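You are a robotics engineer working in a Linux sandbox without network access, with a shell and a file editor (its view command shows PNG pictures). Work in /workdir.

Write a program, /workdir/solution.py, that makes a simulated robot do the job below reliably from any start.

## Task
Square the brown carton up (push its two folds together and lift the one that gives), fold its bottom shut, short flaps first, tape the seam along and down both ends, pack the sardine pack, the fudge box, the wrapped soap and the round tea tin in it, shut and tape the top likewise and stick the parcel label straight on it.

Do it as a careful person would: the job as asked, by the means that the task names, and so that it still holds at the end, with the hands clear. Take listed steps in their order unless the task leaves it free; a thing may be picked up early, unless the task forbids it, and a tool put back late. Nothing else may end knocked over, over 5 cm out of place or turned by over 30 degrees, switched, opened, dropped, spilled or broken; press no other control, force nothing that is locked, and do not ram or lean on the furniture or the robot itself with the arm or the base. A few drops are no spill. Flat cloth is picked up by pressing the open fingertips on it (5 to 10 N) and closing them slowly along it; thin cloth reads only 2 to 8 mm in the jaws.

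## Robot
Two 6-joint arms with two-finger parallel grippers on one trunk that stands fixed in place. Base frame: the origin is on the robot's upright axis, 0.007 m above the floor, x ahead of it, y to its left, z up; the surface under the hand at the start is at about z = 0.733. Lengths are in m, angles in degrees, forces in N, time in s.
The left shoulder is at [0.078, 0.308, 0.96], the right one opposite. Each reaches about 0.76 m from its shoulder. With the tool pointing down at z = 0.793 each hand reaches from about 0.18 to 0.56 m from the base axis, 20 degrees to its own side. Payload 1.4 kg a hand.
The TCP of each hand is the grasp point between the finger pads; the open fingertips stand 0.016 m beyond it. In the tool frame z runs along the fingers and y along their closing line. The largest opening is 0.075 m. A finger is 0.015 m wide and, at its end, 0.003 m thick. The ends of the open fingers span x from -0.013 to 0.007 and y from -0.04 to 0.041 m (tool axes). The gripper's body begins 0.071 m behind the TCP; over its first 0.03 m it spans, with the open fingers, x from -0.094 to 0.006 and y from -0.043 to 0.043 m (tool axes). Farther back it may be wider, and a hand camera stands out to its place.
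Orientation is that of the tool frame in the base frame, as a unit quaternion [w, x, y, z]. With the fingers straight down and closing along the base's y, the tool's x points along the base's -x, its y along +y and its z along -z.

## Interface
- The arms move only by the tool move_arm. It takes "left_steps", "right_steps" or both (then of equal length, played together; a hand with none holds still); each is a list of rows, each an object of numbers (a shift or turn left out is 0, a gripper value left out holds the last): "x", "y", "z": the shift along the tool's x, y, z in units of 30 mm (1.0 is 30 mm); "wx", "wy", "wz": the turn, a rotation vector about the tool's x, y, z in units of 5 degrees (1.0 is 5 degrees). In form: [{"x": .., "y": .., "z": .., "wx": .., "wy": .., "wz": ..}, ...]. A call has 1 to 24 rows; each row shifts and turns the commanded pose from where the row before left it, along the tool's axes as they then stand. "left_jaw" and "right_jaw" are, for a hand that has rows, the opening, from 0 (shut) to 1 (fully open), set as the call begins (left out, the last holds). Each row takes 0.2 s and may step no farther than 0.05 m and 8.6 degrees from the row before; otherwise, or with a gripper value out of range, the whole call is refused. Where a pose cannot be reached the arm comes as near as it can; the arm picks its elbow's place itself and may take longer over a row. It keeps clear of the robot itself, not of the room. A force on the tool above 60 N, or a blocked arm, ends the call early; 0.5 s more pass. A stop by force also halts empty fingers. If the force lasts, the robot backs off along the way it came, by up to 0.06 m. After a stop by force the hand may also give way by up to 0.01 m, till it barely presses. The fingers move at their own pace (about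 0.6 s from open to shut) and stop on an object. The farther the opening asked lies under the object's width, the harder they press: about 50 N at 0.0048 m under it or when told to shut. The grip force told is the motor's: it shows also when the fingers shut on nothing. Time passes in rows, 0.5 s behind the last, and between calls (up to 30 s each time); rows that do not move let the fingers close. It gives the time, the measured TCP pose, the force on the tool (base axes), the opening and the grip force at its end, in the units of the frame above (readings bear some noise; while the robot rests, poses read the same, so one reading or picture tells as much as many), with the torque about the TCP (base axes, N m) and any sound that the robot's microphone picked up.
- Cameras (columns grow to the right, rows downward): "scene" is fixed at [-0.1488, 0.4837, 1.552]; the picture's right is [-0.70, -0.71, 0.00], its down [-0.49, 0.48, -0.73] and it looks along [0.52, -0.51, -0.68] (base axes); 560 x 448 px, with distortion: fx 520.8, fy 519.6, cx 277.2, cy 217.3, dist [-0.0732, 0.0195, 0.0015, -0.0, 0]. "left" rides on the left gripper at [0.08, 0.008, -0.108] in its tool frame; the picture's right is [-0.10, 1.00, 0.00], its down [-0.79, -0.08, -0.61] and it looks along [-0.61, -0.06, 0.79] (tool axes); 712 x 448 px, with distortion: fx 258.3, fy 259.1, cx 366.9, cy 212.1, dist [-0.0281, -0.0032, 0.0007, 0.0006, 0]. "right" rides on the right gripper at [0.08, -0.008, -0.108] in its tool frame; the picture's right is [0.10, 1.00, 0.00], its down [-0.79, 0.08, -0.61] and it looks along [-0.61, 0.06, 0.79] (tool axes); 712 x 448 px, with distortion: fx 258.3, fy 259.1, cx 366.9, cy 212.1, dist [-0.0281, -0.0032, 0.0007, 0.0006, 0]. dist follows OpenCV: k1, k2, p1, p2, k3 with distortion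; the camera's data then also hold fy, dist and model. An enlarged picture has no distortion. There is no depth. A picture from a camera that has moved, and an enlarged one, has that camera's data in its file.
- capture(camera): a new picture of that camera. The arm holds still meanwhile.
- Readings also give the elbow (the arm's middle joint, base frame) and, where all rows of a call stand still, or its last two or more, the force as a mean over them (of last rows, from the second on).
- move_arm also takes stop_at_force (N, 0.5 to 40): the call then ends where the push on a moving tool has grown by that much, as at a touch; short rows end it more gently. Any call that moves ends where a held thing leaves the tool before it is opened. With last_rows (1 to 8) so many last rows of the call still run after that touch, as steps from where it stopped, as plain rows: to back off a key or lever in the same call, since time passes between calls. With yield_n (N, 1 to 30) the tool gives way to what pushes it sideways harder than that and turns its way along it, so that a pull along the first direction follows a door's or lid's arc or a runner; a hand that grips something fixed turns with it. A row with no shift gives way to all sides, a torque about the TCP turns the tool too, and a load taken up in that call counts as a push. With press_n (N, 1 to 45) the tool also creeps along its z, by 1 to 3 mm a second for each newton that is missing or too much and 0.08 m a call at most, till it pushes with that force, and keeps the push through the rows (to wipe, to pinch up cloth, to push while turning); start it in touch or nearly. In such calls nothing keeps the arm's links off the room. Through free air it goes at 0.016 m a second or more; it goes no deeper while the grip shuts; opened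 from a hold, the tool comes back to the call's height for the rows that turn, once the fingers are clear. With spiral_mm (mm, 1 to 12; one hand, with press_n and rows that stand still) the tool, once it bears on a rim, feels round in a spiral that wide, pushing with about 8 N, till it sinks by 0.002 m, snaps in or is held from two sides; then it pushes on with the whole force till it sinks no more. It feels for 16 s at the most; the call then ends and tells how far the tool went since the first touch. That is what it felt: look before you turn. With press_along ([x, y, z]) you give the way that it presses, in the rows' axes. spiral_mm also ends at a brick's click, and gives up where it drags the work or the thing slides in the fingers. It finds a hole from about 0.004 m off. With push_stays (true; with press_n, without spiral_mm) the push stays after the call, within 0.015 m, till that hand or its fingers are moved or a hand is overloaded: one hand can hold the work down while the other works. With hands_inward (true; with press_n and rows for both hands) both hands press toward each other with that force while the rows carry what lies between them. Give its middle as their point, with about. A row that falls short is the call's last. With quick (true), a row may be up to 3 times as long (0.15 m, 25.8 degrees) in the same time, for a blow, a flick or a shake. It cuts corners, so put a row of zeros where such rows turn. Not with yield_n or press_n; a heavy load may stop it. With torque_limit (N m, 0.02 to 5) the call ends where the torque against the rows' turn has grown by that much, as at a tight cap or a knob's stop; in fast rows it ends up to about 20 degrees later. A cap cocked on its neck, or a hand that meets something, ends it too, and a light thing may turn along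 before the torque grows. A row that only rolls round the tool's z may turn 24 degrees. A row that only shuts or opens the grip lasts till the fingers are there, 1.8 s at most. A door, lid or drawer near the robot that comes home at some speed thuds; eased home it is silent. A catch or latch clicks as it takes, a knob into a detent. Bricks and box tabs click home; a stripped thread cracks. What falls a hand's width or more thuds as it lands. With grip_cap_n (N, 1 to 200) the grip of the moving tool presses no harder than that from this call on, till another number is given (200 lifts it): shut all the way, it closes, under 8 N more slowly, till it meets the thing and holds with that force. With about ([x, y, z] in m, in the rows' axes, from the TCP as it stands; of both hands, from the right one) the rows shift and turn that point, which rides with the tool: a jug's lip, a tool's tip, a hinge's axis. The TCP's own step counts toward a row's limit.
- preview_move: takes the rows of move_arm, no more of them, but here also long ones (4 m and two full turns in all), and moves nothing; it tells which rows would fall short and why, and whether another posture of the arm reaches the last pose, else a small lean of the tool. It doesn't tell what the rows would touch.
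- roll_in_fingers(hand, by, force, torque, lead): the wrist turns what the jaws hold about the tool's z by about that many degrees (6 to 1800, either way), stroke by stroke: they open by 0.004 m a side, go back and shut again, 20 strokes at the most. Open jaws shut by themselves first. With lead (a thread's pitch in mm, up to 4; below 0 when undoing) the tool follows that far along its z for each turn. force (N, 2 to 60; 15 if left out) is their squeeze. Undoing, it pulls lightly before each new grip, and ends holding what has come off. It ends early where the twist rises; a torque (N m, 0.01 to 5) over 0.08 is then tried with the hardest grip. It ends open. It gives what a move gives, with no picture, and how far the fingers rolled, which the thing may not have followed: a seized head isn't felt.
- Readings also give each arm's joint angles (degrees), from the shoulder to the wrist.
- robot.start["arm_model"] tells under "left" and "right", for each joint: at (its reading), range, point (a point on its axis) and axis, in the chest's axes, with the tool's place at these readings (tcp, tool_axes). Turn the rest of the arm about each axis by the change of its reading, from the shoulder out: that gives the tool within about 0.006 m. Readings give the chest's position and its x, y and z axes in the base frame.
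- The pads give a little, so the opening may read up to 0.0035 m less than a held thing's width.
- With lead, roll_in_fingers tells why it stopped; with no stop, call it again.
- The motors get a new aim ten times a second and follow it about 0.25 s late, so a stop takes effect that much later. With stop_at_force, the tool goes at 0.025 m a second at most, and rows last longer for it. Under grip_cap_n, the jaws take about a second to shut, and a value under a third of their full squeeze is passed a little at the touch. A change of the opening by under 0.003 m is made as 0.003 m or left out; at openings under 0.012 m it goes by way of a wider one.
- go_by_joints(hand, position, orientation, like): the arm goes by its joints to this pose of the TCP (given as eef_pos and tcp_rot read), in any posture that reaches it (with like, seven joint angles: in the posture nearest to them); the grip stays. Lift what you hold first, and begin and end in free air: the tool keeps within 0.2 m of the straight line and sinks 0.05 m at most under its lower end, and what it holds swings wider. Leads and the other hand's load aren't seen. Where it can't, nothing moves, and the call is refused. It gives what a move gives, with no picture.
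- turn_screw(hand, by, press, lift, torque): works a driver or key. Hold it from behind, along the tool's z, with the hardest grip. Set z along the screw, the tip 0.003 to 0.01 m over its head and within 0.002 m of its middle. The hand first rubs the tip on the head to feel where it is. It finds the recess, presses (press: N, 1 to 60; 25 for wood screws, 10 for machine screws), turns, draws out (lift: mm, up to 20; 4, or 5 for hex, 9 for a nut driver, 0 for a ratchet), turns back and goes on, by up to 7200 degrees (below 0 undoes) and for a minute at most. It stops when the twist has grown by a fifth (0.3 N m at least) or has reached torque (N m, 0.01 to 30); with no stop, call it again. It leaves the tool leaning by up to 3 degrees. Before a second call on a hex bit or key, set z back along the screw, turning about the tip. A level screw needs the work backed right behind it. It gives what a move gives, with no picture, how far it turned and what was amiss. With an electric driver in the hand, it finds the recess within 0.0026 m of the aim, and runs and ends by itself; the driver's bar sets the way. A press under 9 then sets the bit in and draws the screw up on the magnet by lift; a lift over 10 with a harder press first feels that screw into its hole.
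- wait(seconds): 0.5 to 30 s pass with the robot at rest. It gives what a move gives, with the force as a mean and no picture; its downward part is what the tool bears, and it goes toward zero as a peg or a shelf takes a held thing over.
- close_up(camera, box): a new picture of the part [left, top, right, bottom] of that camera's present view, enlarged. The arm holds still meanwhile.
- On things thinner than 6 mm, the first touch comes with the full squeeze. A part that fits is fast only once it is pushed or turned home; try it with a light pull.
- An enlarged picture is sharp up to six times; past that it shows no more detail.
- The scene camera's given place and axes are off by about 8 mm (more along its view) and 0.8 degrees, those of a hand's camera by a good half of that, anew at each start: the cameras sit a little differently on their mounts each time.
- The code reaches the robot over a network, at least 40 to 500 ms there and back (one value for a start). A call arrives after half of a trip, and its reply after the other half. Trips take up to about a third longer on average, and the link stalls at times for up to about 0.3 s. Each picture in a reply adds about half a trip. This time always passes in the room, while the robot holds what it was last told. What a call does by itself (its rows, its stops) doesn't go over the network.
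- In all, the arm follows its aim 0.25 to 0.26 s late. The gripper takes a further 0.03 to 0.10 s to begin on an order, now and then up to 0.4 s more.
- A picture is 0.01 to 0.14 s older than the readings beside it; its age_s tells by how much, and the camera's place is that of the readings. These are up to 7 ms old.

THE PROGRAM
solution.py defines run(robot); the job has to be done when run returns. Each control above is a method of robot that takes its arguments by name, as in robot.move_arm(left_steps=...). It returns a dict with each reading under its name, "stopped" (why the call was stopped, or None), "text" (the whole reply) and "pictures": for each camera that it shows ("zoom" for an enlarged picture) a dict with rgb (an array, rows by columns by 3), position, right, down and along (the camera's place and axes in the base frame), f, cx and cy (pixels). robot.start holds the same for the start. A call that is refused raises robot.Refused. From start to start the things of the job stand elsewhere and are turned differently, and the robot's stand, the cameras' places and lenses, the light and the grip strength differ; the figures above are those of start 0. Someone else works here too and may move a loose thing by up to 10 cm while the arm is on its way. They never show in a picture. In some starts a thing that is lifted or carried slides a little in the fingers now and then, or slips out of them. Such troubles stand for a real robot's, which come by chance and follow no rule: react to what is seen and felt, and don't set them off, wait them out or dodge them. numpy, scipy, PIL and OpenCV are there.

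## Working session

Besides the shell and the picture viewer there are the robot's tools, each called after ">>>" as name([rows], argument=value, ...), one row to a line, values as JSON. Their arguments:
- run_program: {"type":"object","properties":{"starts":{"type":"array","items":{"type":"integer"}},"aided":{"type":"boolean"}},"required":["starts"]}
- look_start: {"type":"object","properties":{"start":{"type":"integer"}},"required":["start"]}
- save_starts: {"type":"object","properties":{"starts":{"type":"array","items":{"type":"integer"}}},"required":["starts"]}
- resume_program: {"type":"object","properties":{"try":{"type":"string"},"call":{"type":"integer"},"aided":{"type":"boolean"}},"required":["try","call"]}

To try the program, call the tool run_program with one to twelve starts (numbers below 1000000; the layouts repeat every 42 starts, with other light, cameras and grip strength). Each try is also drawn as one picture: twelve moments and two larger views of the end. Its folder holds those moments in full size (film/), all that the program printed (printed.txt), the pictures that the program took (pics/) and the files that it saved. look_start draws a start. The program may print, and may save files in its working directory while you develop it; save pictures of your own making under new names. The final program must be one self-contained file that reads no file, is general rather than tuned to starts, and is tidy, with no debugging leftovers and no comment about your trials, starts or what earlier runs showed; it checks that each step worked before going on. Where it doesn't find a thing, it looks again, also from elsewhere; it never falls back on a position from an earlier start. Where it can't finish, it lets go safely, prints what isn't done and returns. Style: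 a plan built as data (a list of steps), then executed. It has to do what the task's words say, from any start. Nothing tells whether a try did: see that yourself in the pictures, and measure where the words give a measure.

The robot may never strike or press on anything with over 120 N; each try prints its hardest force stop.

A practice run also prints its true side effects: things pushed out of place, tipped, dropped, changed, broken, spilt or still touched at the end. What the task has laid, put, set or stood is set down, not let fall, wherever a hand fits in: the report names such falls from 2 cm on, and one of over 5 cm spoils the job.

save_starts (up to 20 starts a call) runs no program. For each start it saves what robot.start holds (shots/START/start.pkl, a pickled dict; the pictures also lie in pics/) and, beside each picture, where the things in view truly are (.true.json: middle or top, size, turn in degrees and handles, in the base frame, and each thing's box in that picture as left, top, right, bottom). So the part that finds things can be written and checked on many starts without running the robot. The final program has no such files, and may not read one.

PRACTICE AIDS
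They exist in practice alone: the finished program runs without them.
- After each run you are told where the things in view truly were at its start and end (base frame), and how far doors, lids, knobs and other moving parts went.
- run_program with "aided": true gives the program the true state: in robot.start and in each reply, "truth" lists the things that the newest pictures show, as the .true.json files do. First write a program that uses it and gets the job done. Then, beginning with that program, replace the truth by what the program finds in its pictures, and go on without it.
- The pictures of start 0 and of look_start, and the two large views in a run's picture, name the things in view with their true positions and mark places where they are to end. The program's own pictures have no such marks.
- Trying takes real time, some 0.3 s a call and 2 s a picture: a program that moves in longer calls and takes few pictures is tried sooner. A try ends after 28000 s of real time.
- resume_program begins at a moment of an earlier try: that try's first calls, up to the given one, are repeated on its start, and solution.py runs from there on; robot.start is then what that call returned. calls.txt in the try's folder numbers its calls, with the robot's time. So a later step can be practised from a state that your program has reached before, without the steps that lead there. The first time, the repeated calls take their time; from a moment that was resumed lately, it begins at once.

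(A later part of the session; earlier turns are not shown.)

```bash
cd /workdir; ls; cat solution.py; wc -l p/*.py; ls runs | tail -30
```

```text
L.sh
build.py
ck
ckbak
dev_solution.py
dry.py
e1.py
g.sh
l.sh
mk.sh
ov.py
p
pic.py
pics
runs
s.py
sh.py
shots
snap
solution.py
src
start0
sub.py
t
tile.py
top.py
v
import os
def run(robot):
    W=47.3; f=open('log.txt','a'); s=[1]
    def st(r): return '%.1f/%.0f'%(1000*r['left_grip_width']-W,r['left_gripper_force'])
    def jaw(w,n=1,**k): s[0]*=-1; return robot.move_arm(left_steps=[{'x':.004*s[0]}]+[{'x':0}]*(n-1),left_jaw=min(1,w/75),**k)
    for cap,ds in ((1,range(2,24,1)),(3,range(2,24,1)),(6,range(2,24,1)),(13,range(6,28,2))):
        o=[]
        for d in ds:
            jaw(W+d,2,grip_cap_n=200); t=jaw(W+d,1,grip_cap_n=cap)['time']; r=jaw(0); o.append('%d:%.2f '%(d,r['time']-t)+st(r)+' '+st(robot.wait(seconds=1)))
        print('PROBE cap',cap,' | '.join(o),file=f,flush=True)
   142 p/arms.py
   237 p/closer.py
   416 p/former.py
   119 p/geometry.py
   130 p/gunner.py
   183 p/handler.py
    86 p/harness.py
   127 p/job.py
   128 p/labeller.py
   126 p/models.py
   188 p/mover.py
    97 p/packer.py
   207 p/planner.py
   246 p/rig.py
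   250 p/sight.py
   142 p/survey.py
   141 p/taper.py
    19 p/trace_dev.py
   100 p/turner.py
  3084 total
108_start21
108_start22
108_start23
108_start24
108_start25
108_start26
108_start27
108_start28
108_start29
108_start30
109_start24
109_start31
109_start32
109_start33
109_start34
109_start35
109_start36
109_start37
109_start38
109_start39
109_start40
109_start41
110_start23
110_start30
110_start4
111_start23
111_start27
111_start30
111_start4
112_start23
```

```bash
cd /workdir; cat p/rig.py
```

```text
from models import *

# ---------------------------------------------------------------- driving the robot

CAMERAS = SIDES + ("scene",)
OPEN, GENTLY = 0.075, 0.025

# The whole trim holds that of each arm, and then the scene camera's nudge.
ARM_SPREAD = np.repeat([0.009, 0.04, 0.0045, 0.007, 0.0025, 0.007], 3)
TRIM_SPREAD = np.r_[ARM_SPREAD, ARM_SPREAD, 0.008, 0.008, 0.014, [0.014] * 3]
TRIM_OF = {"left": slice(0, 18), "right": slice(18, 36), "scene": slice(36, 42)}

# What a hand carries, in the tool frame: balls that cover it, its weight and where that acts, and the point that it works with;
# then its name, the thing itself, and the tool's pose in its level frame.
Load = namedtuple("Load", "balls weight middle point name thing grip", defaults=(np.zeros((0, 4)), 0.0, TIP, TIP, None, None, None))
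Shot = namedtuple("Shot", "camera picture joints openings")


class Failed(Exception):
    """Something did not go as it should; the step may be tried again."""


def trimmed_eye(shot, trim):
    own = trim[..., TRIM_OF[shot.camera]]
    if shot.camera == "scene":
        return pose(shot.picture["position"], axes(shot.picture["along"], shot.picture["right"])) @ nudge(own)
    arm = Arm(shot.camera, own)
    return arm.forward(shot.joints[shot.camera] + arm.offsets) @ arm.mount


def trim_effect(shot, trim):
    """How each value of the trim nudges the shot's camera."""
    return offset(trimmed_eye(shot, trim), trimmed_eye(shot, trim + 1e-4 * np.eye(len(trim)))).T / 1e-4


class Rig:
    """The robot with true poses in and out: it makes up for joint offsets, friction and softness."""

    def __init__(self, robot):
        self.robot, self.reply, self.sounds, self.wariness = robot, robot.start, "", 0.0
        self.scene = robot.start["pictures"]["scene"]
        self.set_trim(0 * TRIM_SPREAD, np.diag(TRIM_SPREAD ** 2))
        self.greys = {camera: [] for camera in CAMERAS}
        self.load = {side: Load() for side in SIDES}
        self.friction = {side: FRICTION for side in SIDES}
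        self.sent, self.aim, self.drag, self.bias, self.push = {}, {}, {}, {}, {}
        self.restart(*SIDES)

    def set_trim(self, trim, doubt):
        self.trim, self.trim_doubt = trim, doubt
        self.arms = {side: Arm(side, trim[TRIM_OF[side]]) for side in SIDES}

    def restart(self, *sides):
        """Take the measured poses as the commanded ones, as the robot does after a stop."""
        for side in sides:
            self.sent[side], self.aim[side] = self.reading(side), self.joints(side)
            self.drag[side], self.bias[side], self.push[side] = np.zeros(6), np.zeros(6), np.zeros(3)

    def regain(self, side):
        """Command a hand to where it is, since its command isn't known after a row that fell short."""
        here = self.reply
        self.restart(side)
        self.call("go_by_joints", hand=side, position=here[side + "_eef_pos"], orientation=here[side + "_tcp_rot"], like=here[side + "_joint angles"])

    def call(self, control, **arguments):
        try:
            reply = getattr(self.robot, control)(**arguments)
        except self.robot.Refused as refusal:
            raise Failed(f"{control} was refused: {refusal}") from refusal
        peek("call", self, control, reply)  #D
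        if "left_eef_pos" in reply:
            self.reply = reply
        self.sounds += " ".join(line for line in reply["text"].split("\n") if "heard" in line)
        return reply

    def reading(self, side):
        return pose(self.reply[side + "_eef_pos"], Rotation.from_quat(np.roll(self.reply[side + "_tcp_rot"], -1)).as_matrix())

    def joints(self, side):
        return AS_READ[side].inverse(self.reading(side))[0] + self.arms[side].offsets

    def hand(self, side):
        return self.arms[side].forward(self.joints(side))

    def point(self, side):
        """Where the fingertips, or the working point of what they hold, are."""
        return apply(self.hand(side), self.load[side].point)

    def lag(self, side):
        """From the working point to where it should be."""
        return apply(self.arms[side].forward(self.aim[side]), self.load[side].point) - self.point(side)

    def opening(self, side):
        return self.reply[side + "_grip_width"]

    def has_lost(self, side, before):
        """Whether the jaws, which stood at this opening before, may have lost something that they are meant to hold."""
        meant = 0.0005 < self.opening(side) < 0.015 or self.load[side].name or self.load[side].weight
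        return bool(meant) and self.opening(side) < max(0.012, before - 0.002)

    def give(self, side, q, force):
        """How far the joints yield under the hand's load and this push."""
        load = self.load[side]
        torque = np.einsum("...ij,...i", self.arms[side].jacobian(q, load.point), force) + load.weight * self.arms[side].jacobian(q, load.middle)[..., 2, :]
        return torque / STIFFNESS

    def rubbing(self, side, q):
        """How far friction holds the joints back, going the way they last went."""
        return self.drag[side] * self.friction[side] * [1, 1 + 0.8 * max(math.sin(q[1]), -0.3), 1, 1, 1, 1]

    def effort(self, side):
        """The force that the working point exerts, as the joints' yielding shows it."""
        q = self.joints(side)
        strain = AS_READ[side].inverse(self.sent[side])[0] + self.arms[side].offsets - q - self.give(side, q, np.zeros(3)) - self.rubbing(side, q)
        return np.linalg.lstsq(self.arms[side].jacobian(q, self.load[side].point).T / (STIFFNESS * FRICTION)[:, None], strain / FRICTION, rcond=None)[0]

    def leads(self, side, path, forces):
        """By how much the command must run ahead of each joint vector, against friction and softness."""
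        at, drags = self.joints(side), []
        for q in path + 0.2 * (self.give(side, path, forces) - self.give(side, path, self.push[side])):
            moving = 1 - np.exp(-((q - at) / 0.004) ** 2)
            self.drag[side] = self.drag[side] + moving * (np.sign(q - at) - self.drag[side])
            at = at + moving * (q - at)
            drags.append(self.rubbing(side, q))
        return np.array(drags) + self.bias[side] - self.arms[side].offsets + self.give(side, path, forces)

    def learn_friction(self, side):
        """After a move through free air: joints that fell short have more friction than was thought."""
        short = np.clip((self.aim[side] - self.joints(side)) * self.drag[side] ** 3, -0.015, 0.015)
        self.friction[side] = np.clip(self.friction[side] + 0.2 * short, 0.3 * FRICTION, 2.5 * FRICTION)

    def play(self, paths, push=None, jaws=None, **options):
        """Take the arms through joint vectors, one a row, while their pushes change to the given ones."""
        commands = {}
        for side, path in paths.items():
            forces = np.linspace(self.push[side], (push or {}).get(side, np.zeros(3)), len(path) + 1)[1:]
            wanted = admissible(side, path + self.leads(side, path, forces), max(self.opening(side), (jaws or {}).get(side, 0)))
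            commands[side] = np.vstack([AS_READ[side].inverse(self.sent[side])[0], wanted])
            self.aim[side], self.push[side] = path[-1], forces[-1]
        steps = [gap(P[:-1], P[1:]) for side, Q in commands.items() for P in [AS_READ[side].forward(Q)]]
        parts = np.max([np.maximum(far / 0.046, turned / 8) for far, turned in steps], 0).astype(int) + 1
        poses = {side: AS_READ[side].forward(np.concatenate([np.linspace(a, b, n + 1)[1:] for a, b, n in zip(Q, Q[1:], parts)]))
                 for side, Q in commands.items()}
        options.update({side + "_jaw": float(np.clip(width / OPEN, 0, 1)) for side, width in (jaws or {}).items()})
        for first in range(0, parts.sum(), 24):
            for side, P in poses.items():
                P = np.array([self.sent[side], *P[first:first + 24]])
                rows = offset(P[:-1], P[1:]) / np.repeat([0.03, math.radians(5)], 3)
                options[side + "_steps"] = [dict(zip(("x", "y", "z", "wx", "wy", "wz"), row)) for row in rows.tolist()]
            openings, reply = {side: self.opening(side) for side in SIDES}, self.call("move_arm", **options)
            self.sent.update({side: P[first:first + 24][-1] for side, P in poses.items()})
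            log("     strain", {k: (mm(gap(self.sent[k], self.reading(k))[0]), round(gap(self.sent[k], self.reading(k))[1])) for k in poses}, parts.sum()) if max(gap(self.sent[k], self.reading(k))[0] for k in poses) > 0.1 else None  #D
            if any(f"{side} hand): the held thing left" in (reply["stopped"] or "") and not self.has_lost(side, openings[side]) for side in SIDES):
                done = sum(np.linalg.norm(path - self.joints(side), axis=1) for side, path in paths.items()).argmin()
                self.sent = {side: self.reading(side) for side in SIDES}
                return self.play({side: paths.get(side, np.array([self.aim[side]] * len(parts)))[done:] for side in SIDES}, self.push)
            if reply["stopped"]:
                self.restart(*SIDES)
                raise Failed(reply["stopped"])
            if "out of reach" in reply["text"]:
                self.wariness += 0.008
                self.restart(*paths)
                for side in paths:
                    self.regain(side)
                raise Failed("a pose was out of reach")
        for side in paths:
            if np.linalg.norm(self.lag(side)) > 0.055:
                log("   lag", mm(self.lag(side)), self.effort(side).round())  #D
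                raise Failed(f"the {side} hand was held up")

    def move(self, goals, speed=0.12, rest=0, **options):
        """Move hands in straight lines to a pose each, or through equally many."""
        ways = {side: np.array([self.arms[side].forward(self.aim[side]), *np.reshape(goal, (-1, 4, 4))]) for side, goal in goals.items()}
        steps = [gap(P[:-1], P[1:]) for P in ways.values()]
        parts = np.max([np.maximum(far, turned / 250) / (0.2 * speed) for far, turned in steps], 0).astype(int) + 1
        paths = {}
        for side, P in ways.items():
            poses = np.concatenate([blend(A, B, np.linspace(0, 1, n + 1)[1:]) for A, B, n in zip(P, P[1:], parts)] + [P[-1:]] * rest)
            paths[side], margin = self.arms[side].inverse(poses)
            if margin.min() < -8:
                raise Failed(f"the {side} arm cannot go that way")
        self.play(paths, **options)

    def creep(self, goals, within=0.003, tries=3, most=12.0, loose=None, **options):
        """Move, then make up for what the hands lack, but not along the loose ways or beyond a force. True if they got there."""
        for left in range(tries)[::-1]:
            self.move(goals, **options)
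            goals, lacks = {side: self.arms[side].forward(self.aim[side]) for side in goals}, {}
            for side, goal in goals.items():
                ways = np.reshape((loose or {}).get(side, []), (-1, 3))
                goal = pose(-ways.T @ ways @ self.lag(side)) @ goal
                far, turned = gap(goal @ pose(self.load[side].point), self.hand(side) @ pose(self.load[side].point))
                if max(far, 0.0012 * turned) > within:
                    lacks[side] = np.clip(self.arms[side].inverse(goal)[0] - self.joints(side), -0.15, 0.15)
            if not lacks:
                return True
            for side, lack in lacks.items() if left else ():
                strain = np.linalg.norm(self.effort(side) - self.push[side]) / most
                kept = np.median([0 * lack, self.bias[side], self.bias[side] + lack], 0)
                self.bias[side] = np.where(lack * self.drag[side] > 0, self.bias[side] + lack, kept) / max(1, strain)
        return False

    def ease(self, *sides, **push):
        """Let hands stay where they are, with no strain left in the arms but the pushes given."""
        self.bias.update({side: np.zeros(6) for side in sides})
        self.play({side: np.array([self.joints(side)] * 3) for side in sides}, push)

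    def lift_off(self, side):
        """Take fingertips off what they press on: backwards, as they may have dug in, and up."""
        self.ease(side)
        self.move({side: pose(np.outer([0.004, 0.03], Z)) @ self.hand(side) @ pose(-0.02 * Z)}, 0.05)

    def grip(self, side, width, force=200):
        """Set the jaws and give the opening that they come to. Opening leaves the cap on their force as it is."""
        cap = {} if width else {"grip_cap_n": force}
        for _ in range(1 if force > 50 else 8):
            before = self.opening(side)
            self.play({side: np.array([self.aim[side]] * (4 if force > 50 else 10))}, self.push, {side: width}, **cap)
            if abs(self.opening(side) - before) < 0.001:
                break
        return self.opening(side)

    def wait(self, seconds):
        self.call("wait", seconds=seconds)

    def snapshot(self, camera, picture):
        return Shot(camera, picture, {side: self.joints(side) - self.arms[side].offsets for side in SIDES}, {side: self.opening(side) for side in SIDES})

    def shoot(self, camera, around=None):
        """A new picture; the scene camera's is enlarged to the points given."""
        if around is not None and camera == "scene":
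            size = np.array(self.scene["rgb"].shape[1::-1])
            local = apply(inv(trimmed_eye(self.snapshot(camera, self.scene), self.trim)), around)
            pixels = local[:, :2] / local[:, 2:] * self.scene["f"] + [self.scene["cx"], self.scene["cy"]]
            half = size * np.clip((0.5 * np.ptp(pixels, axis=0) + 25) / size, 0.1, 0.5).max()
            middle = np.clip((pixels.min(0) + pixels.max(0)) / 2, half, size - half)
            box = np.r_[middle - half, middle + half].astype(int).tolist()
            return self.snapshot(camera, self.call("close_up", camera=camera, box=box)["pictures"]["zoom"])
        return self.snapshot(camera, self.call("capture", camera=camera)["pictures"][camera])

    def view(self, shot):
        effect, camera = trim_effect(shot, self.trim), shot.camera
        play = np.repeat([0.0004, 0.0004] if camera == "scene" else np.multiply([0.0015, 0.005], 1 + np.linalg.norm(self.push[camera]) / 3), 3)
        lumps = [lump for side in SIDES for lump in self.arms[side].lumps(shot.joints[side] + self.arms[side].offsets, shot.openings[side], side == camera)]
        return View(shot.picture, trimmed_eye(shot, self.trim), np.linalg.cholesky(effect @ self.trim_doubt @ effect.T + np.diag(play ** 2)),
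                    lumps, np.median(self.greys[camera], 0) if self.greys[camera] else None)
```

>>> resume_program(try="110_start23", call=99)

```text
start 23: the program ran to its end; ended at 608 s after 308 calls; force stops 0; side effects: gift fudge broken; gift soap is still touched; picture: runs/113_start23/film.png
truly, at the start (base frame, m): brown carton middle [0.451, -0.136, 0.744], turned -78.0 degrees; sardine pack middle [0.267, 0.203, 0.755], turned -6.0 degrees; brown carton inside top [0.407, -0.145, 0.831], turned -78.0 degrees; fudge box middle [0.345, 0.028, 0.761], turned -104.0 degrees; wrapped soap middle [0.395, 0.211, 0.755], turned -160.0 degrees; round tea tin middle [0.457, 0.034, 0.762], turned 175.0 degrees; parcel label middle [0.518, 0.145, 0.817], turned -78.0 degrees; brown carton left bottom flap middle [0.355, -0.12, 0.751], turned to 0.0 degrees (shut 90.0, open 0.0); brown carton front bottom flap middle [0.359, -0.156, 0.744], turned to 0.0 degrees (shut 90.0, open 0.0); brown carton left wall middle [0.443, -0.102, 0.751], turned to 2.0 degrees (shut 90.0, open 0.0); brown carton back bottom flap middle [0.395, -0.322, 0.754], turned to 0.0 degrees (shut 90.0, open 0.0); brown carton back wall middle [0.486, -0.302, 0.754], turned to 178.0 degrees (shut 90.0, open 0.0); brown carton right bottom flap middle [0.406, -0.355, 0.747], turned to -0.0 degrees (shut 90.0, open 0.0); brown carton left top flap middle [0.531, -0.083, 0.751], turned to 0.0 degrees (shut 90.0, open 0.0); brown carton front top flap middle [0.542, -0.116, 0.744], turned to 0.0 degrees (shut 90.0, open 0.0); label feeder middle [0.543, 0.15, 0.78], turned -78.0 degrees
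truly, at the end (base frame, m): brown carton middle [0.451, -0.136, 0.744], turned -78.0 degrees; sardine pack middle [0.267, 0.203, 0.755], turned -6.0 degrees; brown carton inside top [0.407, -0.145, 0.831], turned -78.0 degrees; fudge box middle [0.344, 0.028, 0.761], turned -104.0 degrees; wrapped soap middle [0.395, 0.211, 0.755], turned -160.0 degrees; round tea tin middle [0.457, 0.034, 0.762], turned 175.0 degrees; parcel label middle [0.518, 0.145, 0.817], turned -78.0 degrees; label feeder middle [0.543, 0.15, 0.78], turned -78.0 degrees; brown carton back bottom flap middle [0.395, -0.322, 0.754], turned to 0.0 degrees (shut 90.0, open 0.0); brown carton right bottom flap middle [0.406, -0.355, 0.747], turned to -0.0 degrees (shut 90.0, open 0.0); brown carton back wall middle [0.486, -0.302, 0.754], turned to 178.0 degrees (shut 90.0, open 0.0); brown carton right wall middle [0.494, -0.336, 0.747], turned to 2.0 degrees (shut 90.0, open 0.0); brown carton front bottom flap middle [0.359, -0.156, 0.744], turned to 0.0 degrees (shut 90.0, open 0.0); brown carton left wall middle [0.443, -0.102, 0.751], turned to 2.0 degrees (shut 90.0, open 0.0); brown carton left bottom flap middle [0.355, -0.12, 0.751], turned to 0.0 degrees (shut 90.0, open 0.0); brown carton left top flap middle [0.531, -0.083, 0.751], turned to 0.0 degrees (shut 90.0, open 0.0)
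truly, parts that move: brown carton left bottom flap turns from 90 (shut) to 0 (open) degrees: 0 at the start, 0 to 0 on the way, 0 at the end; brown carton front bottom flap turns from 90 (shut) to 0 (open) degrees: 0 at the start, 0 to 0 on the way, 0 at the end; brown carton left wall turns from 90 (shut) to 0 (open) degrees: 2 at the start, 2 to 2 on the way, 2 at the end; brown carton back bottom flap turns from 90 (shut) to 0 (open) degrees: 0 at the start, 0 to 0 on the way, 0 at the end; brown carton back wall turns from 90 (shut) to 0 (open) degrees: 178 at the start, 178 to 178 on the way, 178 at the end; brown carton right bottom flap turns from 90 (shut) to 0 (open) degrees: -0 at the start, -0 to -0 on the way, -0 at the end; brown carton left top flap turns from 90 (shut) to 0 (open) degrees: 0 at the start, 0 to 0 on the way, 0 at the end; brown carton front top flap turns from 90 (shut) to 0 (open) degrees: 0 at the start, 0 to 0 on the way, 0 at the end
```

```bash
cd /workdir; cat p/mover.py p/handler.py
```

```text
from handler import *

# ---------------------------------------------------------------- picking and placing the goods

SQUEEZE = {"sardine pack": 13, "fudge box": 6, "wrapped soap": 11, "tea tin": 13, "tape gun": 200}

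# Where the jaws take the gun's handle, in the gun's frame.
GUN_HOLD = pose([-0.186, 0.031, 0])

# A thing to be moved: the grips that will do and the level frames where it may end, each with their costs;
# the height to come down from; and the solids that hem the hand in there, which has to be put up with.
Errand = namedtuple("Errand", "name grips prefer goals costs rise fence", defaults=(None, None, 0.06, []))


def level_frames(name, thing):
    """Frames where a thing is held, with z up and y along a way in which the jaws may close on it; and its half sizes in them."""
    if name == "tape gun":
        return (thing.pose @ GUN_HOLD)[None], np.array([0.06, 0.011, 0.029])
    solid = shape(name, thing)[0]
    up = int(np.abs(solid.pose[2, :3]).argmax())
    across, along = sorted(set(range(3)) - {up}, key=lambda k: solid.half[k])
    yaws = np.arange(0, 360, 20) if solid.sides > 4 and up == 2 else heading(solid.pose[:3, along]) + np.array([0, 180])
    return pose(solid.pose[:3, 3], rot(Z, yaws)), solid.half[[along, across, up]]


def grips_on(half):
    """Tool poses in the level frame of a thing with these half sizes, and what each costs."""
    tilt, off = grid(range(-48, 49, 6), (0, -0.25, 0.25) if half[0] > 0.03 else [0]).T
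    turns = rot(Y, 180 + tilt)
    height = np.maximum(half[2] - 0.022, 0.005 - half[2] + 0.008 * np.abs(turns[:, 2]).sum(1))
    return tip_at(np.outer(off * half[0], X) + np.outer(height, Z) + 0.008 * turns[:, :, 2], turns), (tilt / 45) ** 2 + np.abs(off)


class Mover(Handler):
    """Moves the goods from place to place."""

    def close_look(self, side, name):
        """Find a thing afresh in a hand's camera and the scene's. Gives whether it lies about where it was."""
        thing = self.things[name]
        views = self.look((side, "scene"), corners(shape(name, thing)).mean(0) + 0.15 * grid((-1, 1), (-1, 1), [0]))
        seen = self.find_near(name, views)
        peek("seen", self, name, views, seen)  #D
        if seen.score < SEEN:
            self.things[name] = self.hunt(name)
            return False
        slip = offset(views[0].eye, seen.fit.eyes[0])
        near = apply(views[0].eye @ inv(nudge(0.6 * slip)) @ inv(views[0].eye), seen.thing.pose[:3, 3])
        self.things[name] = seen.thing._replace(pose=pose(np.r_[near[:2], seen.thing.pose[2, 3]], seen.thing.pose[:3, :3]))
        return astray(name, thing, seen.thing) < 0.012

    def pick_plan(self, side, errand):
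        """The best way for a hand to take a thing so that it can also put it at one of the goals, if there are any.

        The hand may lean to the side, but not for a frail thing, which would be wedged and crushed."""
        name, grips, prefer = errand[:3]
        frames, half = level_frames(name, self.things[name])
        if errand.goals is not None:
            pairs = (errand.goals @ grips[:, None]).reshape(-1, 4, 4)
            placing = self.rate(side, self.put_stages(errand, pairs, 2 * half[1]), np.add.outer(prefer, errand.costs).ravel(), 0, 3)
            prefer = np.minimum(placing.reshape(len(grips), -1).min(1), 99) - bool(errand.fence) * min(placing.min(), DOABLE)
        lean, twist = grid((0, -9, 9) if SQUEEZE[name] > 8 else [0], (0, -8, 8) if name == "tape gun" else [0]).T
        leans = pose(np.outer(0.0006 * np.abs(lean), Z), rot(Z, twist) @ rot(X, lean))
        poses = ((frames @ leans[:, None]).reshape(-1, 4, 4) @ grips[:, None]).reshape(-1, 4, 4)
        prefer = np.add.outer(prefer, np.repeat(np.abs(lean) / 6 + np.abs(twist) / 10, len(frames))).ravel()
        opening = min(OPEN, 2 * half[1] + 0.024)
        choice = self.choose(side, [Stage(pose(0.045 * Z) @ poses @ pose(-0.025 * Z), opening, self.solids()), Stage(poses, opening, self.solids(name))], prefer)
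        return choice.cost, choice, grips[choice.index // (len(leans) * len(frames))], frames[choice.index % len(frames)], opening

    def put_stages(self, errand, poses, width):
        return [Stage(pose(up * Z) @ poses, width + 0.008, errand.fence or self.solids(errand.name)) for up in (errand.rise, errand.rise / 2, 0)]

    def push_free(self, name):
        """Push a good that the jaws cannot get round to where there is more room. Gives whether that could be done."""
        solids, ways = shape(name, self.things[name]), rot(Z, np.arange(0, 360, 20)) @ X

        def plan(n):
            line = [*solids[0].pose[:2, 3], self.table + 0.013] - np.outer(np.arange(0, 0.09, 0.002), ways[n])
            behind = tip_at(line[(distance(line, solids[0]) > 0.014).argmax()], ANY_TURN)
            stages = [Stage(pose(0.02 * Z) @ behind @ pose(-0.03 * Z), 0, self.solids()), Stage(behind, 0, self.solids()),
                      Stage(pose(0.064 * ways[n]) @ behind, 0, self.solids(name))]
            choice = cheapest(self.choose(side, stages, 1 + ANY_TURN[:, 2, 2]) for side in SIDES)
            return choice.cost, choice

        choice = cheapest_of(self.crowding(pose(0.05 * ways), solids, self.solids(name), 0.055, 0.03), plan, 8)[1]
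        log("   push", name, why(choice), mm(choice.poses[2][:3, 3] - choice.poses[1][:3, 3]))  #D
        if choice.cost > 1.5 * FAIR:
            return False
        self.make_way(choice)
        self.come_to([choice])
        self.creep({choice.side: choice.poses[1]}, 0.004, 2, 4, speed=0.04)
        self.move({choice.side: choice.poses[2]}, GENTLY)
        self.move({choice.side: self.drawn_back(choice.side, choice.poses[2], 0.07)}, 0.06)
        self.close_look(choice.side, name)
        return True

    def seize(self, side, name, goal, width, squeeze):
        """Lower the open jaws round a thing, and close them on it."""
        self.creep({side: pose(0.034 * Z) @ goal}, 0.002, 2, speed=0.08)
        self.creep({side: goal}, 0.003, 3, 4, speed=0.035)
        if np.linalg.norm(self.lag(side) / [0.016, 0.016, 0.008]) > 1:
            log("   lag", mm(self.lag(side)), self.effort(side).round(), mm(self.point(side) - self.table * Z))  #D
            raise Failed(f"the fingers met something on their way to the {name}")
        if abs(self.grip(side, 0, squeeze) - width) > 0.011:
            raise Failed(f"the jaws missed the {name}")
        log("   gripped", name, mm(self.opening(side)), mm(width), self.reply[side + "_gripper_force"])  #D

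    def take(self, errand, sides=SIDES):
        """Pick a thing up with the hand that is best for the errand. Gives that hand."""
        name = errand.name
        for left in range(5)[::-1]:
            cost, choice, grip, frame, opening = cheapest(self.pick_plan(side, errand) for side in sides)
            log("   pick", name, why(choice))  #D
            if cost > 1.5 * FAIR and sides == SIDES and left > 2 and self.push_free(name):
                continue
            side = choice.side
            self.make_way(choice)
            self.come_to([choice], [opening])
            if self.close_look(side, name):
                break
        else:
            raise Failed(f"the {name} does not stay where it was seen")
        frames, half = level_frames(name, self.things[name])
        found = frames[gap(frames, frame)[1].argmin()]
        goal = found @ inv(frame) @ choice.poses[1]
        self.seize(side, name, goal, 2 * half[1], SQUEEZE[name])
        self.hold(side, name, self.things[name]._replace(pose=inv(found @ grip) @ self.things[name].pose), grip)
        self.move({side: self.drawn_back(side, goal, 0.07)}, 0.06)
        log("   lifted", mm(self.opening(side)), self.reply[side + "_gripper_force"])  #D
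        self.check_held(side)
        return side

    def put_plan(self, side, errand):
        return self.choose(side, self.put_stages(errand, errand.goals @ self.load[side].grip, self.opening(side)), errand.costs)

    def put(self, side, errand):
        """Set what the hand holds down at the best of the errand's goals."""
        choice, width = self.put_plan(side, errand), self.opening(side)
        log("   put", errand.name, why(choice), mm(errand.goals[choice.index][:3, 3]))  #D
        self.make_way(choice)
        self.come_to([choice], [None])
        for up in (*np.linspace(errand.rise, 0.016, int(errand.rise / 0.035) + 1)[1:], 0):
            if up:
                self.creep({side: pose(up * Z) @ choice.poses[2]}, 0.003, 2, 4, {side: Z}, speed=0.06)
            else:
                self.move({side: choice.poses[2]}, GENTLY, push={side: -2.5 * Z})
            log("     down", mm(up), mm(self.lag(side)), self.effort(side).round())  #D
            if self.lag(side)[2] < (-0.008 if up else -0.015) - 0.0015 * self.load[side].weight or self.opening(side) < 0.012:
                self.move({side: choice.poses[0]}, 0.08)
                raise Failed(f"the {errand.name} did not get down to its place")
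        self.release(side, width + 0.011)
        self.creep({side: choice.poses[1::-1]}, 0.012, 3, 6, speed=0.08, grip_cap_n=200)

    def free_spots(self, name, thing, keep_off=(), handy=1.0, but=None):
        """Level frames for a thing on the table, the best first, and what each costs for lack of room and for being unhandy for the right arm."""
        half = level_frames(name, thing)[1]
        x, y, yaw = grid(np.arange(0.2, 0.6, 0.025), np.arange(-0.6, 0.45, 0.025), range(0, 180, 45)).T
        spots = pose(np.c_[x, y, np.full(len(x), self.table + half[2])], rot(Z, yaw))
        left, right = (np.hypot(x - SHOULDER[side][0], y - SHOULDER[side][1]) for side in SIDES)
        own = left if thing.pose[1, 3] > -0.1 else right
        cost = self.crowding(spots, [Solid(pose(), half)], self.solids(name, but) + list(keep_off), 0.055, 0.01) + 2 * np.hypot(x - thing.pose[0, 3], y - thing.pose[1, 3])
        cost += handy * np.clip((right - 0.42) / 0.04, 0, 1.5) ** 2 + (np.maximum(0, np.abs(own - 0.34) - 0.1) / 0.03) ** 2 + (np.maximum(0, 0.28 - x) / 0.03) ** 2
        best = np.argsort(cost)[:200]
        spots = np.array([spots[best], spots[best] @ turn(Z, 180)])
        taking = self.rate("right", [Stage(spots @ pose((0.025 - half[2]) * Z, rot(Y, 162)), OPEN, self.solids(name, but, *["carton"] * lying(self.carton)))], stay=0)
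        cost = cost[best] + handy * np.minimum(taking.reshape(2, -1).min(0) / FAIR, 1)
        best = np.argsort(cost)[:30]
        return np.concatenate(spots[:, best]), np.tile(cost[best], 2)

    def setting_down(self, name, thing, keep_off=(), handy=1.0):
        """The errand of setting a good on a free spot."""
        spots, costs = self.free_spots(name, thing, keep_off, handy)
        return Errand(name, *grips_on(level_frames(name, thing)[1]), spots, costs - costs[0])

    def shift_aside(self, name, keep_off=(), handy=1.0):
        errand = self.setting_down(name, self.things[name], keep_off, handy)
        if keep_off and gap(errand.goals[0], self.things[name].pose)[0] < 0.012:
            return
        side = self.take(errand)
        self.put(side, errand)
        self.close_look(side, name)
        self.step_back()

    def make_room(self, zone, *keep_off):
        """Move the goods that reach into a solid out of it."""
        for name in GOODS:
            balls = balls_round(shape(name, self.things[name]), pose())
            if (distance(balls[:, :3], zone) < balls[:, 3]).any():
                self.shift_aside(name, [solid._replace(half=np.subtract(solid.half, 0.02)) for solid in (zone, *keep_off)])
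from survey import *

# ---------------------------------------------------------------- keeping track of the things, picking and placing

FAIR, DOABLE = 3.0, 9.0
GUN_WEIGHT = 5.0


def ground(T, table):
    """The level frame on the table under a pose, with x along its heading."""
    return pose([*T[:2, 3], table], rot(Z, heading(T[:3, 0])))


def lying(carton):
    return bool(abs(carton.pose[2, 2]) < 0.7)


def resting(carton, table):
    """The carton, let down or raised till it touches the table."""
    return carton._replace(pose=pose((table - corners(shape("carton", carton))[:, 2].min()) * Z) @ carton.pose)


def astray(name, one, other):
    """How far a thing in one state sticks out of where it is in the other."""
    first, second = (shape(name, thing) for thing in (one, other))
    points = np.concatenate([corners([s]) if s.sides == 4 else apply(s.pose, np.r_[np.eye(3), -np.eye(3)] * s.half) for s in first])
    return np.min([distance(points, solid) for solid in second], 0).max()


def cheapest_of(first_costs, plan, most=120):
    """Make plans in the order of their first costs for as long as that may pay. Gives the least sum of costs and its plan."""
    best = np.inf, None
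    for n in np.argsort(first_costs)[:most]:
        if first_costs[n] + 0.5 < best[0]:
            cost, made = plan(n)
            best = cheapest([best, (first_costs[n] + cost, made)])
    return best


class Handler(Surveyor):
    """Keeps track of the things, which may be moved meanwhile, and of what the hands hold."""

    def __init__(self, robot):
        super().__init__(robot)
        self.shut, self.packed = set(), {}

    @property
    def carton(self):
        return self.things["carton"]

    def find_near(self, name, views):
        """The best sighting of a loose thing where it was, or else round about."""
        thing, blockers = self.things[name], self.blockers(name)
        seen = refit(name, views, thing, blockers, form=np.full(len(thing.form), 0.02))
        if seen.score < SURE:
            area = np.repeat(thing.pose[:2, 3], 2) + [-0.16, 0.16, -0.16, 0.16]
            ways = [way._replace(form=thing.form) for way in stances(name, self.table)]
            seen = max(seen, search(name, views, ways, area, blockers, lift=0.003, form=np.full(len(thing.form), 0.02)), key=lambda s: s.score + 0.08 * (s is seen))
        return seen

    def review(self):
        """Look over the bench, and note which of the loose things have been moved."""
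        names = (self.things.keys() & self.home.keys()) - {"carton", "leaflet", *self.packed}
        views = self.look() if names else []
        for name in names:
            seen = self.find_near(name, views)
            if seen.score > SURE and astray(name, seen.thing, self.things[name]) > 0.012:
                peek("seen", self, name, views, seen)  #D
                self.things[name] = seen.thing

    def hold(self, side, name, thing, grip):
        """From now on the thing, given in the tool's frame, rides with the hand."""
        self.things.pop(name, None)
        weight, middle = (GUN_WEIGHT, apply(thing.pose, GUN_MIDDLE)) if name == "tape gun" else (0.8 * (name in GOODS), TIP)
        self.load[side] = Load(balls_round(shape(name, thing), pose()), weight, middle, TIP, name, thing, grip)

    def check_held(self, side):
        """See that the hand still has its thing, and how that sits in the jaws by now."""
        load, hand = self.load[side], self.hand(side)
        if self.opening(side) < 0.012:
            raise Failed(f"the {load.name} slipped out of the jaws")

        def slid(v, frame=hand):
            return load.thing._replace(pose=frame @ nudge(v) @ load.thing.pose)

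        views = self.look(around=corners(shape(load.name, slid(np.zeros(6)))))
        result = fit(views, lambda v: shape(load.name, slid(v)), np.zeros(6), [0.006, 0.002, 0.006, 0.02, 0.15, 0.02], self.blockers(load.name), 0.006)
        peek("fit", load.name, views, result.eyes, shape(load.name, slid(result.values)), result.match)  #D
        log("   held", load.name, result.match, result.count, mm(result.values[:3]), np.degrees(result.values[3:]).round(), peek("held", load.name, slid(result.values)))  #D
        if result.match > 0.4:
            self.hold(side, load.name, slid(result.values, pose()), load.grip @ inv(nudge(result.values)))

    def unload(self, side):
        load = self.load[side]
        if load.name:
            self.things[load.name] = load.thing._replace(pose=self.hand(side) @ load.thing.pose)
        self.load[side] = Load()

    def release(self, side, opening):
        """Let go, and open wider if the thing has turned and is wedged in the jaws."""
        self.unload(side)
        self.ease(side)
        for wider in (0, 0.007, 0.014):
            self.grip(side, opening + wider)
            log("   released", mm(self.opening(side)), self.reply[side + "_gripper_force"]) if wider or self.reply[side + "_gripper_force"] > 0.8 else None  #D
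            if self.reply[side + "_gripper_force"] < 1.5:
                break

    def make_way(self, choice, solids=()):
        """Take the other hand away if it is near where this one is to go, or where these solids will be."""
        other, Q = OTHER[choice.side], self.arms[choice.side].inverse(choice.poses)[0]
        passed = np.vstack([self.arms[choice.side].balls(Q, HAND_ENDS)[0].reshape(-1, 3), *[corners([solid]) for solid in solids]])
        if self.nearness(other, self.joints(other), passed) < 0.2:
            self.lookout(other, choice.poses[-1][:3, 3], 0.5, 0.42, passed)

    def fit_carton(self, views, guess, play):
        """Fit the carton, and try other angles for each flap that doesn't show clearly where it should."""
        options = dict(blockers=self.blockers("carton"), lift=0.002, tilt=1.0)
        seen = refit("carton", views, guess, form=play, **options)
        for n, hinge in enumerate(HINGES[1:], 1):
            if play[n] > 5 and seen.fit.proof[3 + n] < 28 and seen.score > SEEN:
                others = [refit("carton", views, bent(seen.thing, {hinge: a}), shift=0.003, twist=1, form=np.where(np.arange(9) == n, 15, 2),
                                spans=(20, 8, 4), **options) for a in range(0, 97, 24)]
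                seen = max([seen] + others, key=lambda s: s.fit.proof.sum() + 7 * (s is seen))
        return seen

    def watch(self, *guesses, free=SIDES):
        """Look at the carton, and take the best fit from these guesses of its state. The free hands may move to see more."""
        guesses = guesses or [self.carton]
        middle = guesses[0].pose[:3, 3]
        plays = [0.2 if end in self.shut else 4 * 2 ** (up * guesses[0].pose[2, 2]) for end, up in ENDS.items()]
        play = np.r_[1 if self.shut else 8, np.repeat(plays, 4)]
        for attempt in range(3):
            for side in free if attempt else ():
                self.lookout(side, middle, 0.3 + 0.12 * attempt, 0.3 - 0.1 * attempt)
            views = self.look(around=None if attempt else middle + 1.2 * (corners(shape("carton", guesses[0])) - middle))
            found = [self.fit_carton(views, guess, play) for guess in guesses]
            for guess in guesses if max(seen.score for seen in found) < 0.55 else ():
                way = guess._replace(pose=inv(ground(guess.pose, 0)) @ guess.pose)
                yaws = heading(guess.pose[:3, 0]) + np.arange(-80, 81, 10)
                for place in likely_places(views, shape("carton", way), np.repeat(middle[:2], 2) + [-0.2, 0.2, -0.2, 0.2], yaws, 3):
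                    found.append(self.fit_carton(views, way._replace(pose=place @ way.pose), play))
            seen = max(found, key=lambda s: s.score + 0.03 * (s is found[0]))
            peek("seen", self, "carton", views, seen)  #D
            if seen.score > 0.5 - 0.05 * attempt:
                self.things["carton"] = seen.thing
                return seen.thing
        raise Failed("the carton is not as it should be")

    def find_carton(self):
        """Find the carton, on whichever face it has come to rest and however far it is open."""
        stiff = flap_angles(self.carton, SHORT, "bottom").min() > 60
        ways = grid([90], (0, 90, 180, 270)) if stiff else grid((2, 25, 50, 75, 100), (90, 180))
        guesses = [bent(self.carton, {"corner": corner})._replace(pose=ground(self.carton.pose, 0) @ turn(X, roll)) for corner, roll in ways]
        return self.watch(*[resting(guess, self.table) for guess in [self.carton] + guesses])

    def check_still(self, carton, within=0.012):
        """With the hands about to touch it: see that the carton is where it was."""
        far, turned = gap(self.watch(carton, free=()).pose, carton.pose)
        if far > within or turned > 5:
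            raise Failed("the carton was moved")

    def step_back(self, *sides):
        for side in sides or SIDES:
            self.lookout(side, self.carton.pose[:3, 3])

    def crowding(self, places, solids, others, room, overhang):
        """What it costs to move solids by each of these poses: for nearness to the others and to the rim of the free table."""
        balls = balls_round(solids, pose())
        centres = carry(places, balls)
        near = np.min([(distance(centres, solid) - balls[:, 3]).min(-1) for solid in others], 0)
        outward = unit(np.roll(self.free, -1, 0) - self.free)[:, ::-1] * [1, -1]
        beyond = (centres[..., :2] @ outward.T - (outward * self.free).sum(1)).max((-1, -2))
        return 6 * np.maximum(0, 1 - near / room) ** 2 + 20 * (near < 0) + 5 * (near < room / 4) + (np.maximum(0, beyond) / overhang) ** 2

    def come_to(self, choices, openings=(0.0, 0.0), most=DOABLE):
        """Take each hand through free air to the first pose of its choice, and settle it there."""
        for choice in choices:
            if choice.cost > most:
                raise Failed(f"the {choice.side} hand lacks reach or room")
        for choice, opening in zip(choices, openings):
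            self.go(choice.side, choice.poses[0], opening)
        self.creep({choice.side: choice.poses[0] for choice in choices}, tries=2)
```

```bash
cd /workdir; grep PROBE runs/113_start23/log.txt
```

```text
PROBE cap 1 2:1.50 0.2/6 0.2/6 | 3:1.50 0.2/5 0.2/5 | 4:1.80 0.2/6 0.2/6 | 5:1.00 0.2/6 0.2/6 | 6:1.20 0.2/1 0.2/1 | 7:2.00 0.2/6 0.2/6 | 8:1.20 0.0/22 0.2/6 | 9:1.40 0.0/21 0.2/6 | 10:1.40 0.2/0 0.2/1 | 11:1.60 0.2/5 0.2/5 | 12:1.60 0.2/1 0.2/0 | 13:2.40 0.2/6 0.2/5 | 14:2.40 0.2/5 0.2/5 | 15:1.80 0.0/21 0.2/6 | 16:2.50 0.2/5 0.2/5 | 17:2.10 0.0/21 0.2/5 | 18:2.10 0.0/22 0.2/6 | 19:2.70 0.2/6 0.2/6 | 20:2.80 0.2/6 0.2/5 | 21:2.00 0.2/1 0.2/1 | 22:3.00 0.2/6 0.2/6 | 23:2.50 0.0/21 0.2/5
PROBE cap 3 2:1.00 0.2/5 0.2/5 | 3:1.50 0.2/6 0.2/6 | 4:1.80 0.2/5 0.2/6 | 5:1.00 0.2/6 0.2/6 | 6:1.70 0.2/6 0.2/6 | 7:1.20 0.0/21 0.2/6 | 8:1.40 0.2/5 0.2/5 | 9:1.90 0.2/6 0.2/6 | 10:2.10 0.2/6 0.2/6 | 11:2.50 0.2/6 0.2/6 | 12:1.60 0.2/5 0.2/6 | 13:2.40 0.2/6 0.2/6 | 14:2.40 0.2/6 0.2/6 | 15:1.80 0.2/6 0.2/5 | 16:2.50 0.2/6 0.2/6 | 17:2.60 0.2/6 0.2/6 | 18:2.50 0.2/6 0.2/6 | 19:2.70 0.2/6 0.2/6 | 20:2.20 0.2/6 0.2/6 | 21:2.70 0.2/6 0.2/6 | 22:2.80 0.2/6 0.2/6 | 23:2.40 0.2/5 0.2/5
PROBE cap 6 2:1.00 0.2/6 0.2/6 | 3:1.50 0.2/6 0.2/6 | 4:1.60 0.2/6 0.2/6 | 5:1.80 0.2/6 0.2/6 | 6:1.20 0.2/5 0.2/5 | 7:2.00 0.2/6 0.2/6 | 8:1.20 0.2/5 0.2/4 | 9:2.00 0.2/6 0.2/6 | 10:2.10 0.2/6 0.2/6 | 11:2.10 0.2/6 0.2/6 | 12:2.10 0.2/6 0.2/6 | 13:2.30 0.2/6 0.2/6 | 14:2.30 0.2/6 0.2/5 | 15:2.00 0.2/5 0.2/5 | 16:2.10 0.2/9 0.2/8 | 17:2.00 0.2/6 0.2/5 | 18:2.70 0.2/6 0.2/6 | 19:2.70 0.2/6 0.2/6 | 20:2.20 0.2/5 0.2/6 | 21:2.70 0.2/6 0.2/5 | 22:2.20 0.0/22 0.2/6 | 23:2.40 0.2/6 0.2/6
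PROBE cap 13 6:1.30 0.0/16 0.0/16 | 8:1.40 0.0/16 0.0/16 | 10:1.60 0.0/11 0.0/10 | 12:1.60 0.0/16 0.0/15 | 14:1.90 0.0/16 0.0/17 | 16:1.80 0.0/10 0.0/11 | 18:2.20 0.0/16 0.0/16 | 20:2.20 0.0/16 0.0/17 | 22:2.20 0.0/10 0.0/10 | 24:2.60 0.0/15 0.0/15 | 26:2.60 0.0/17 0.0/17
```

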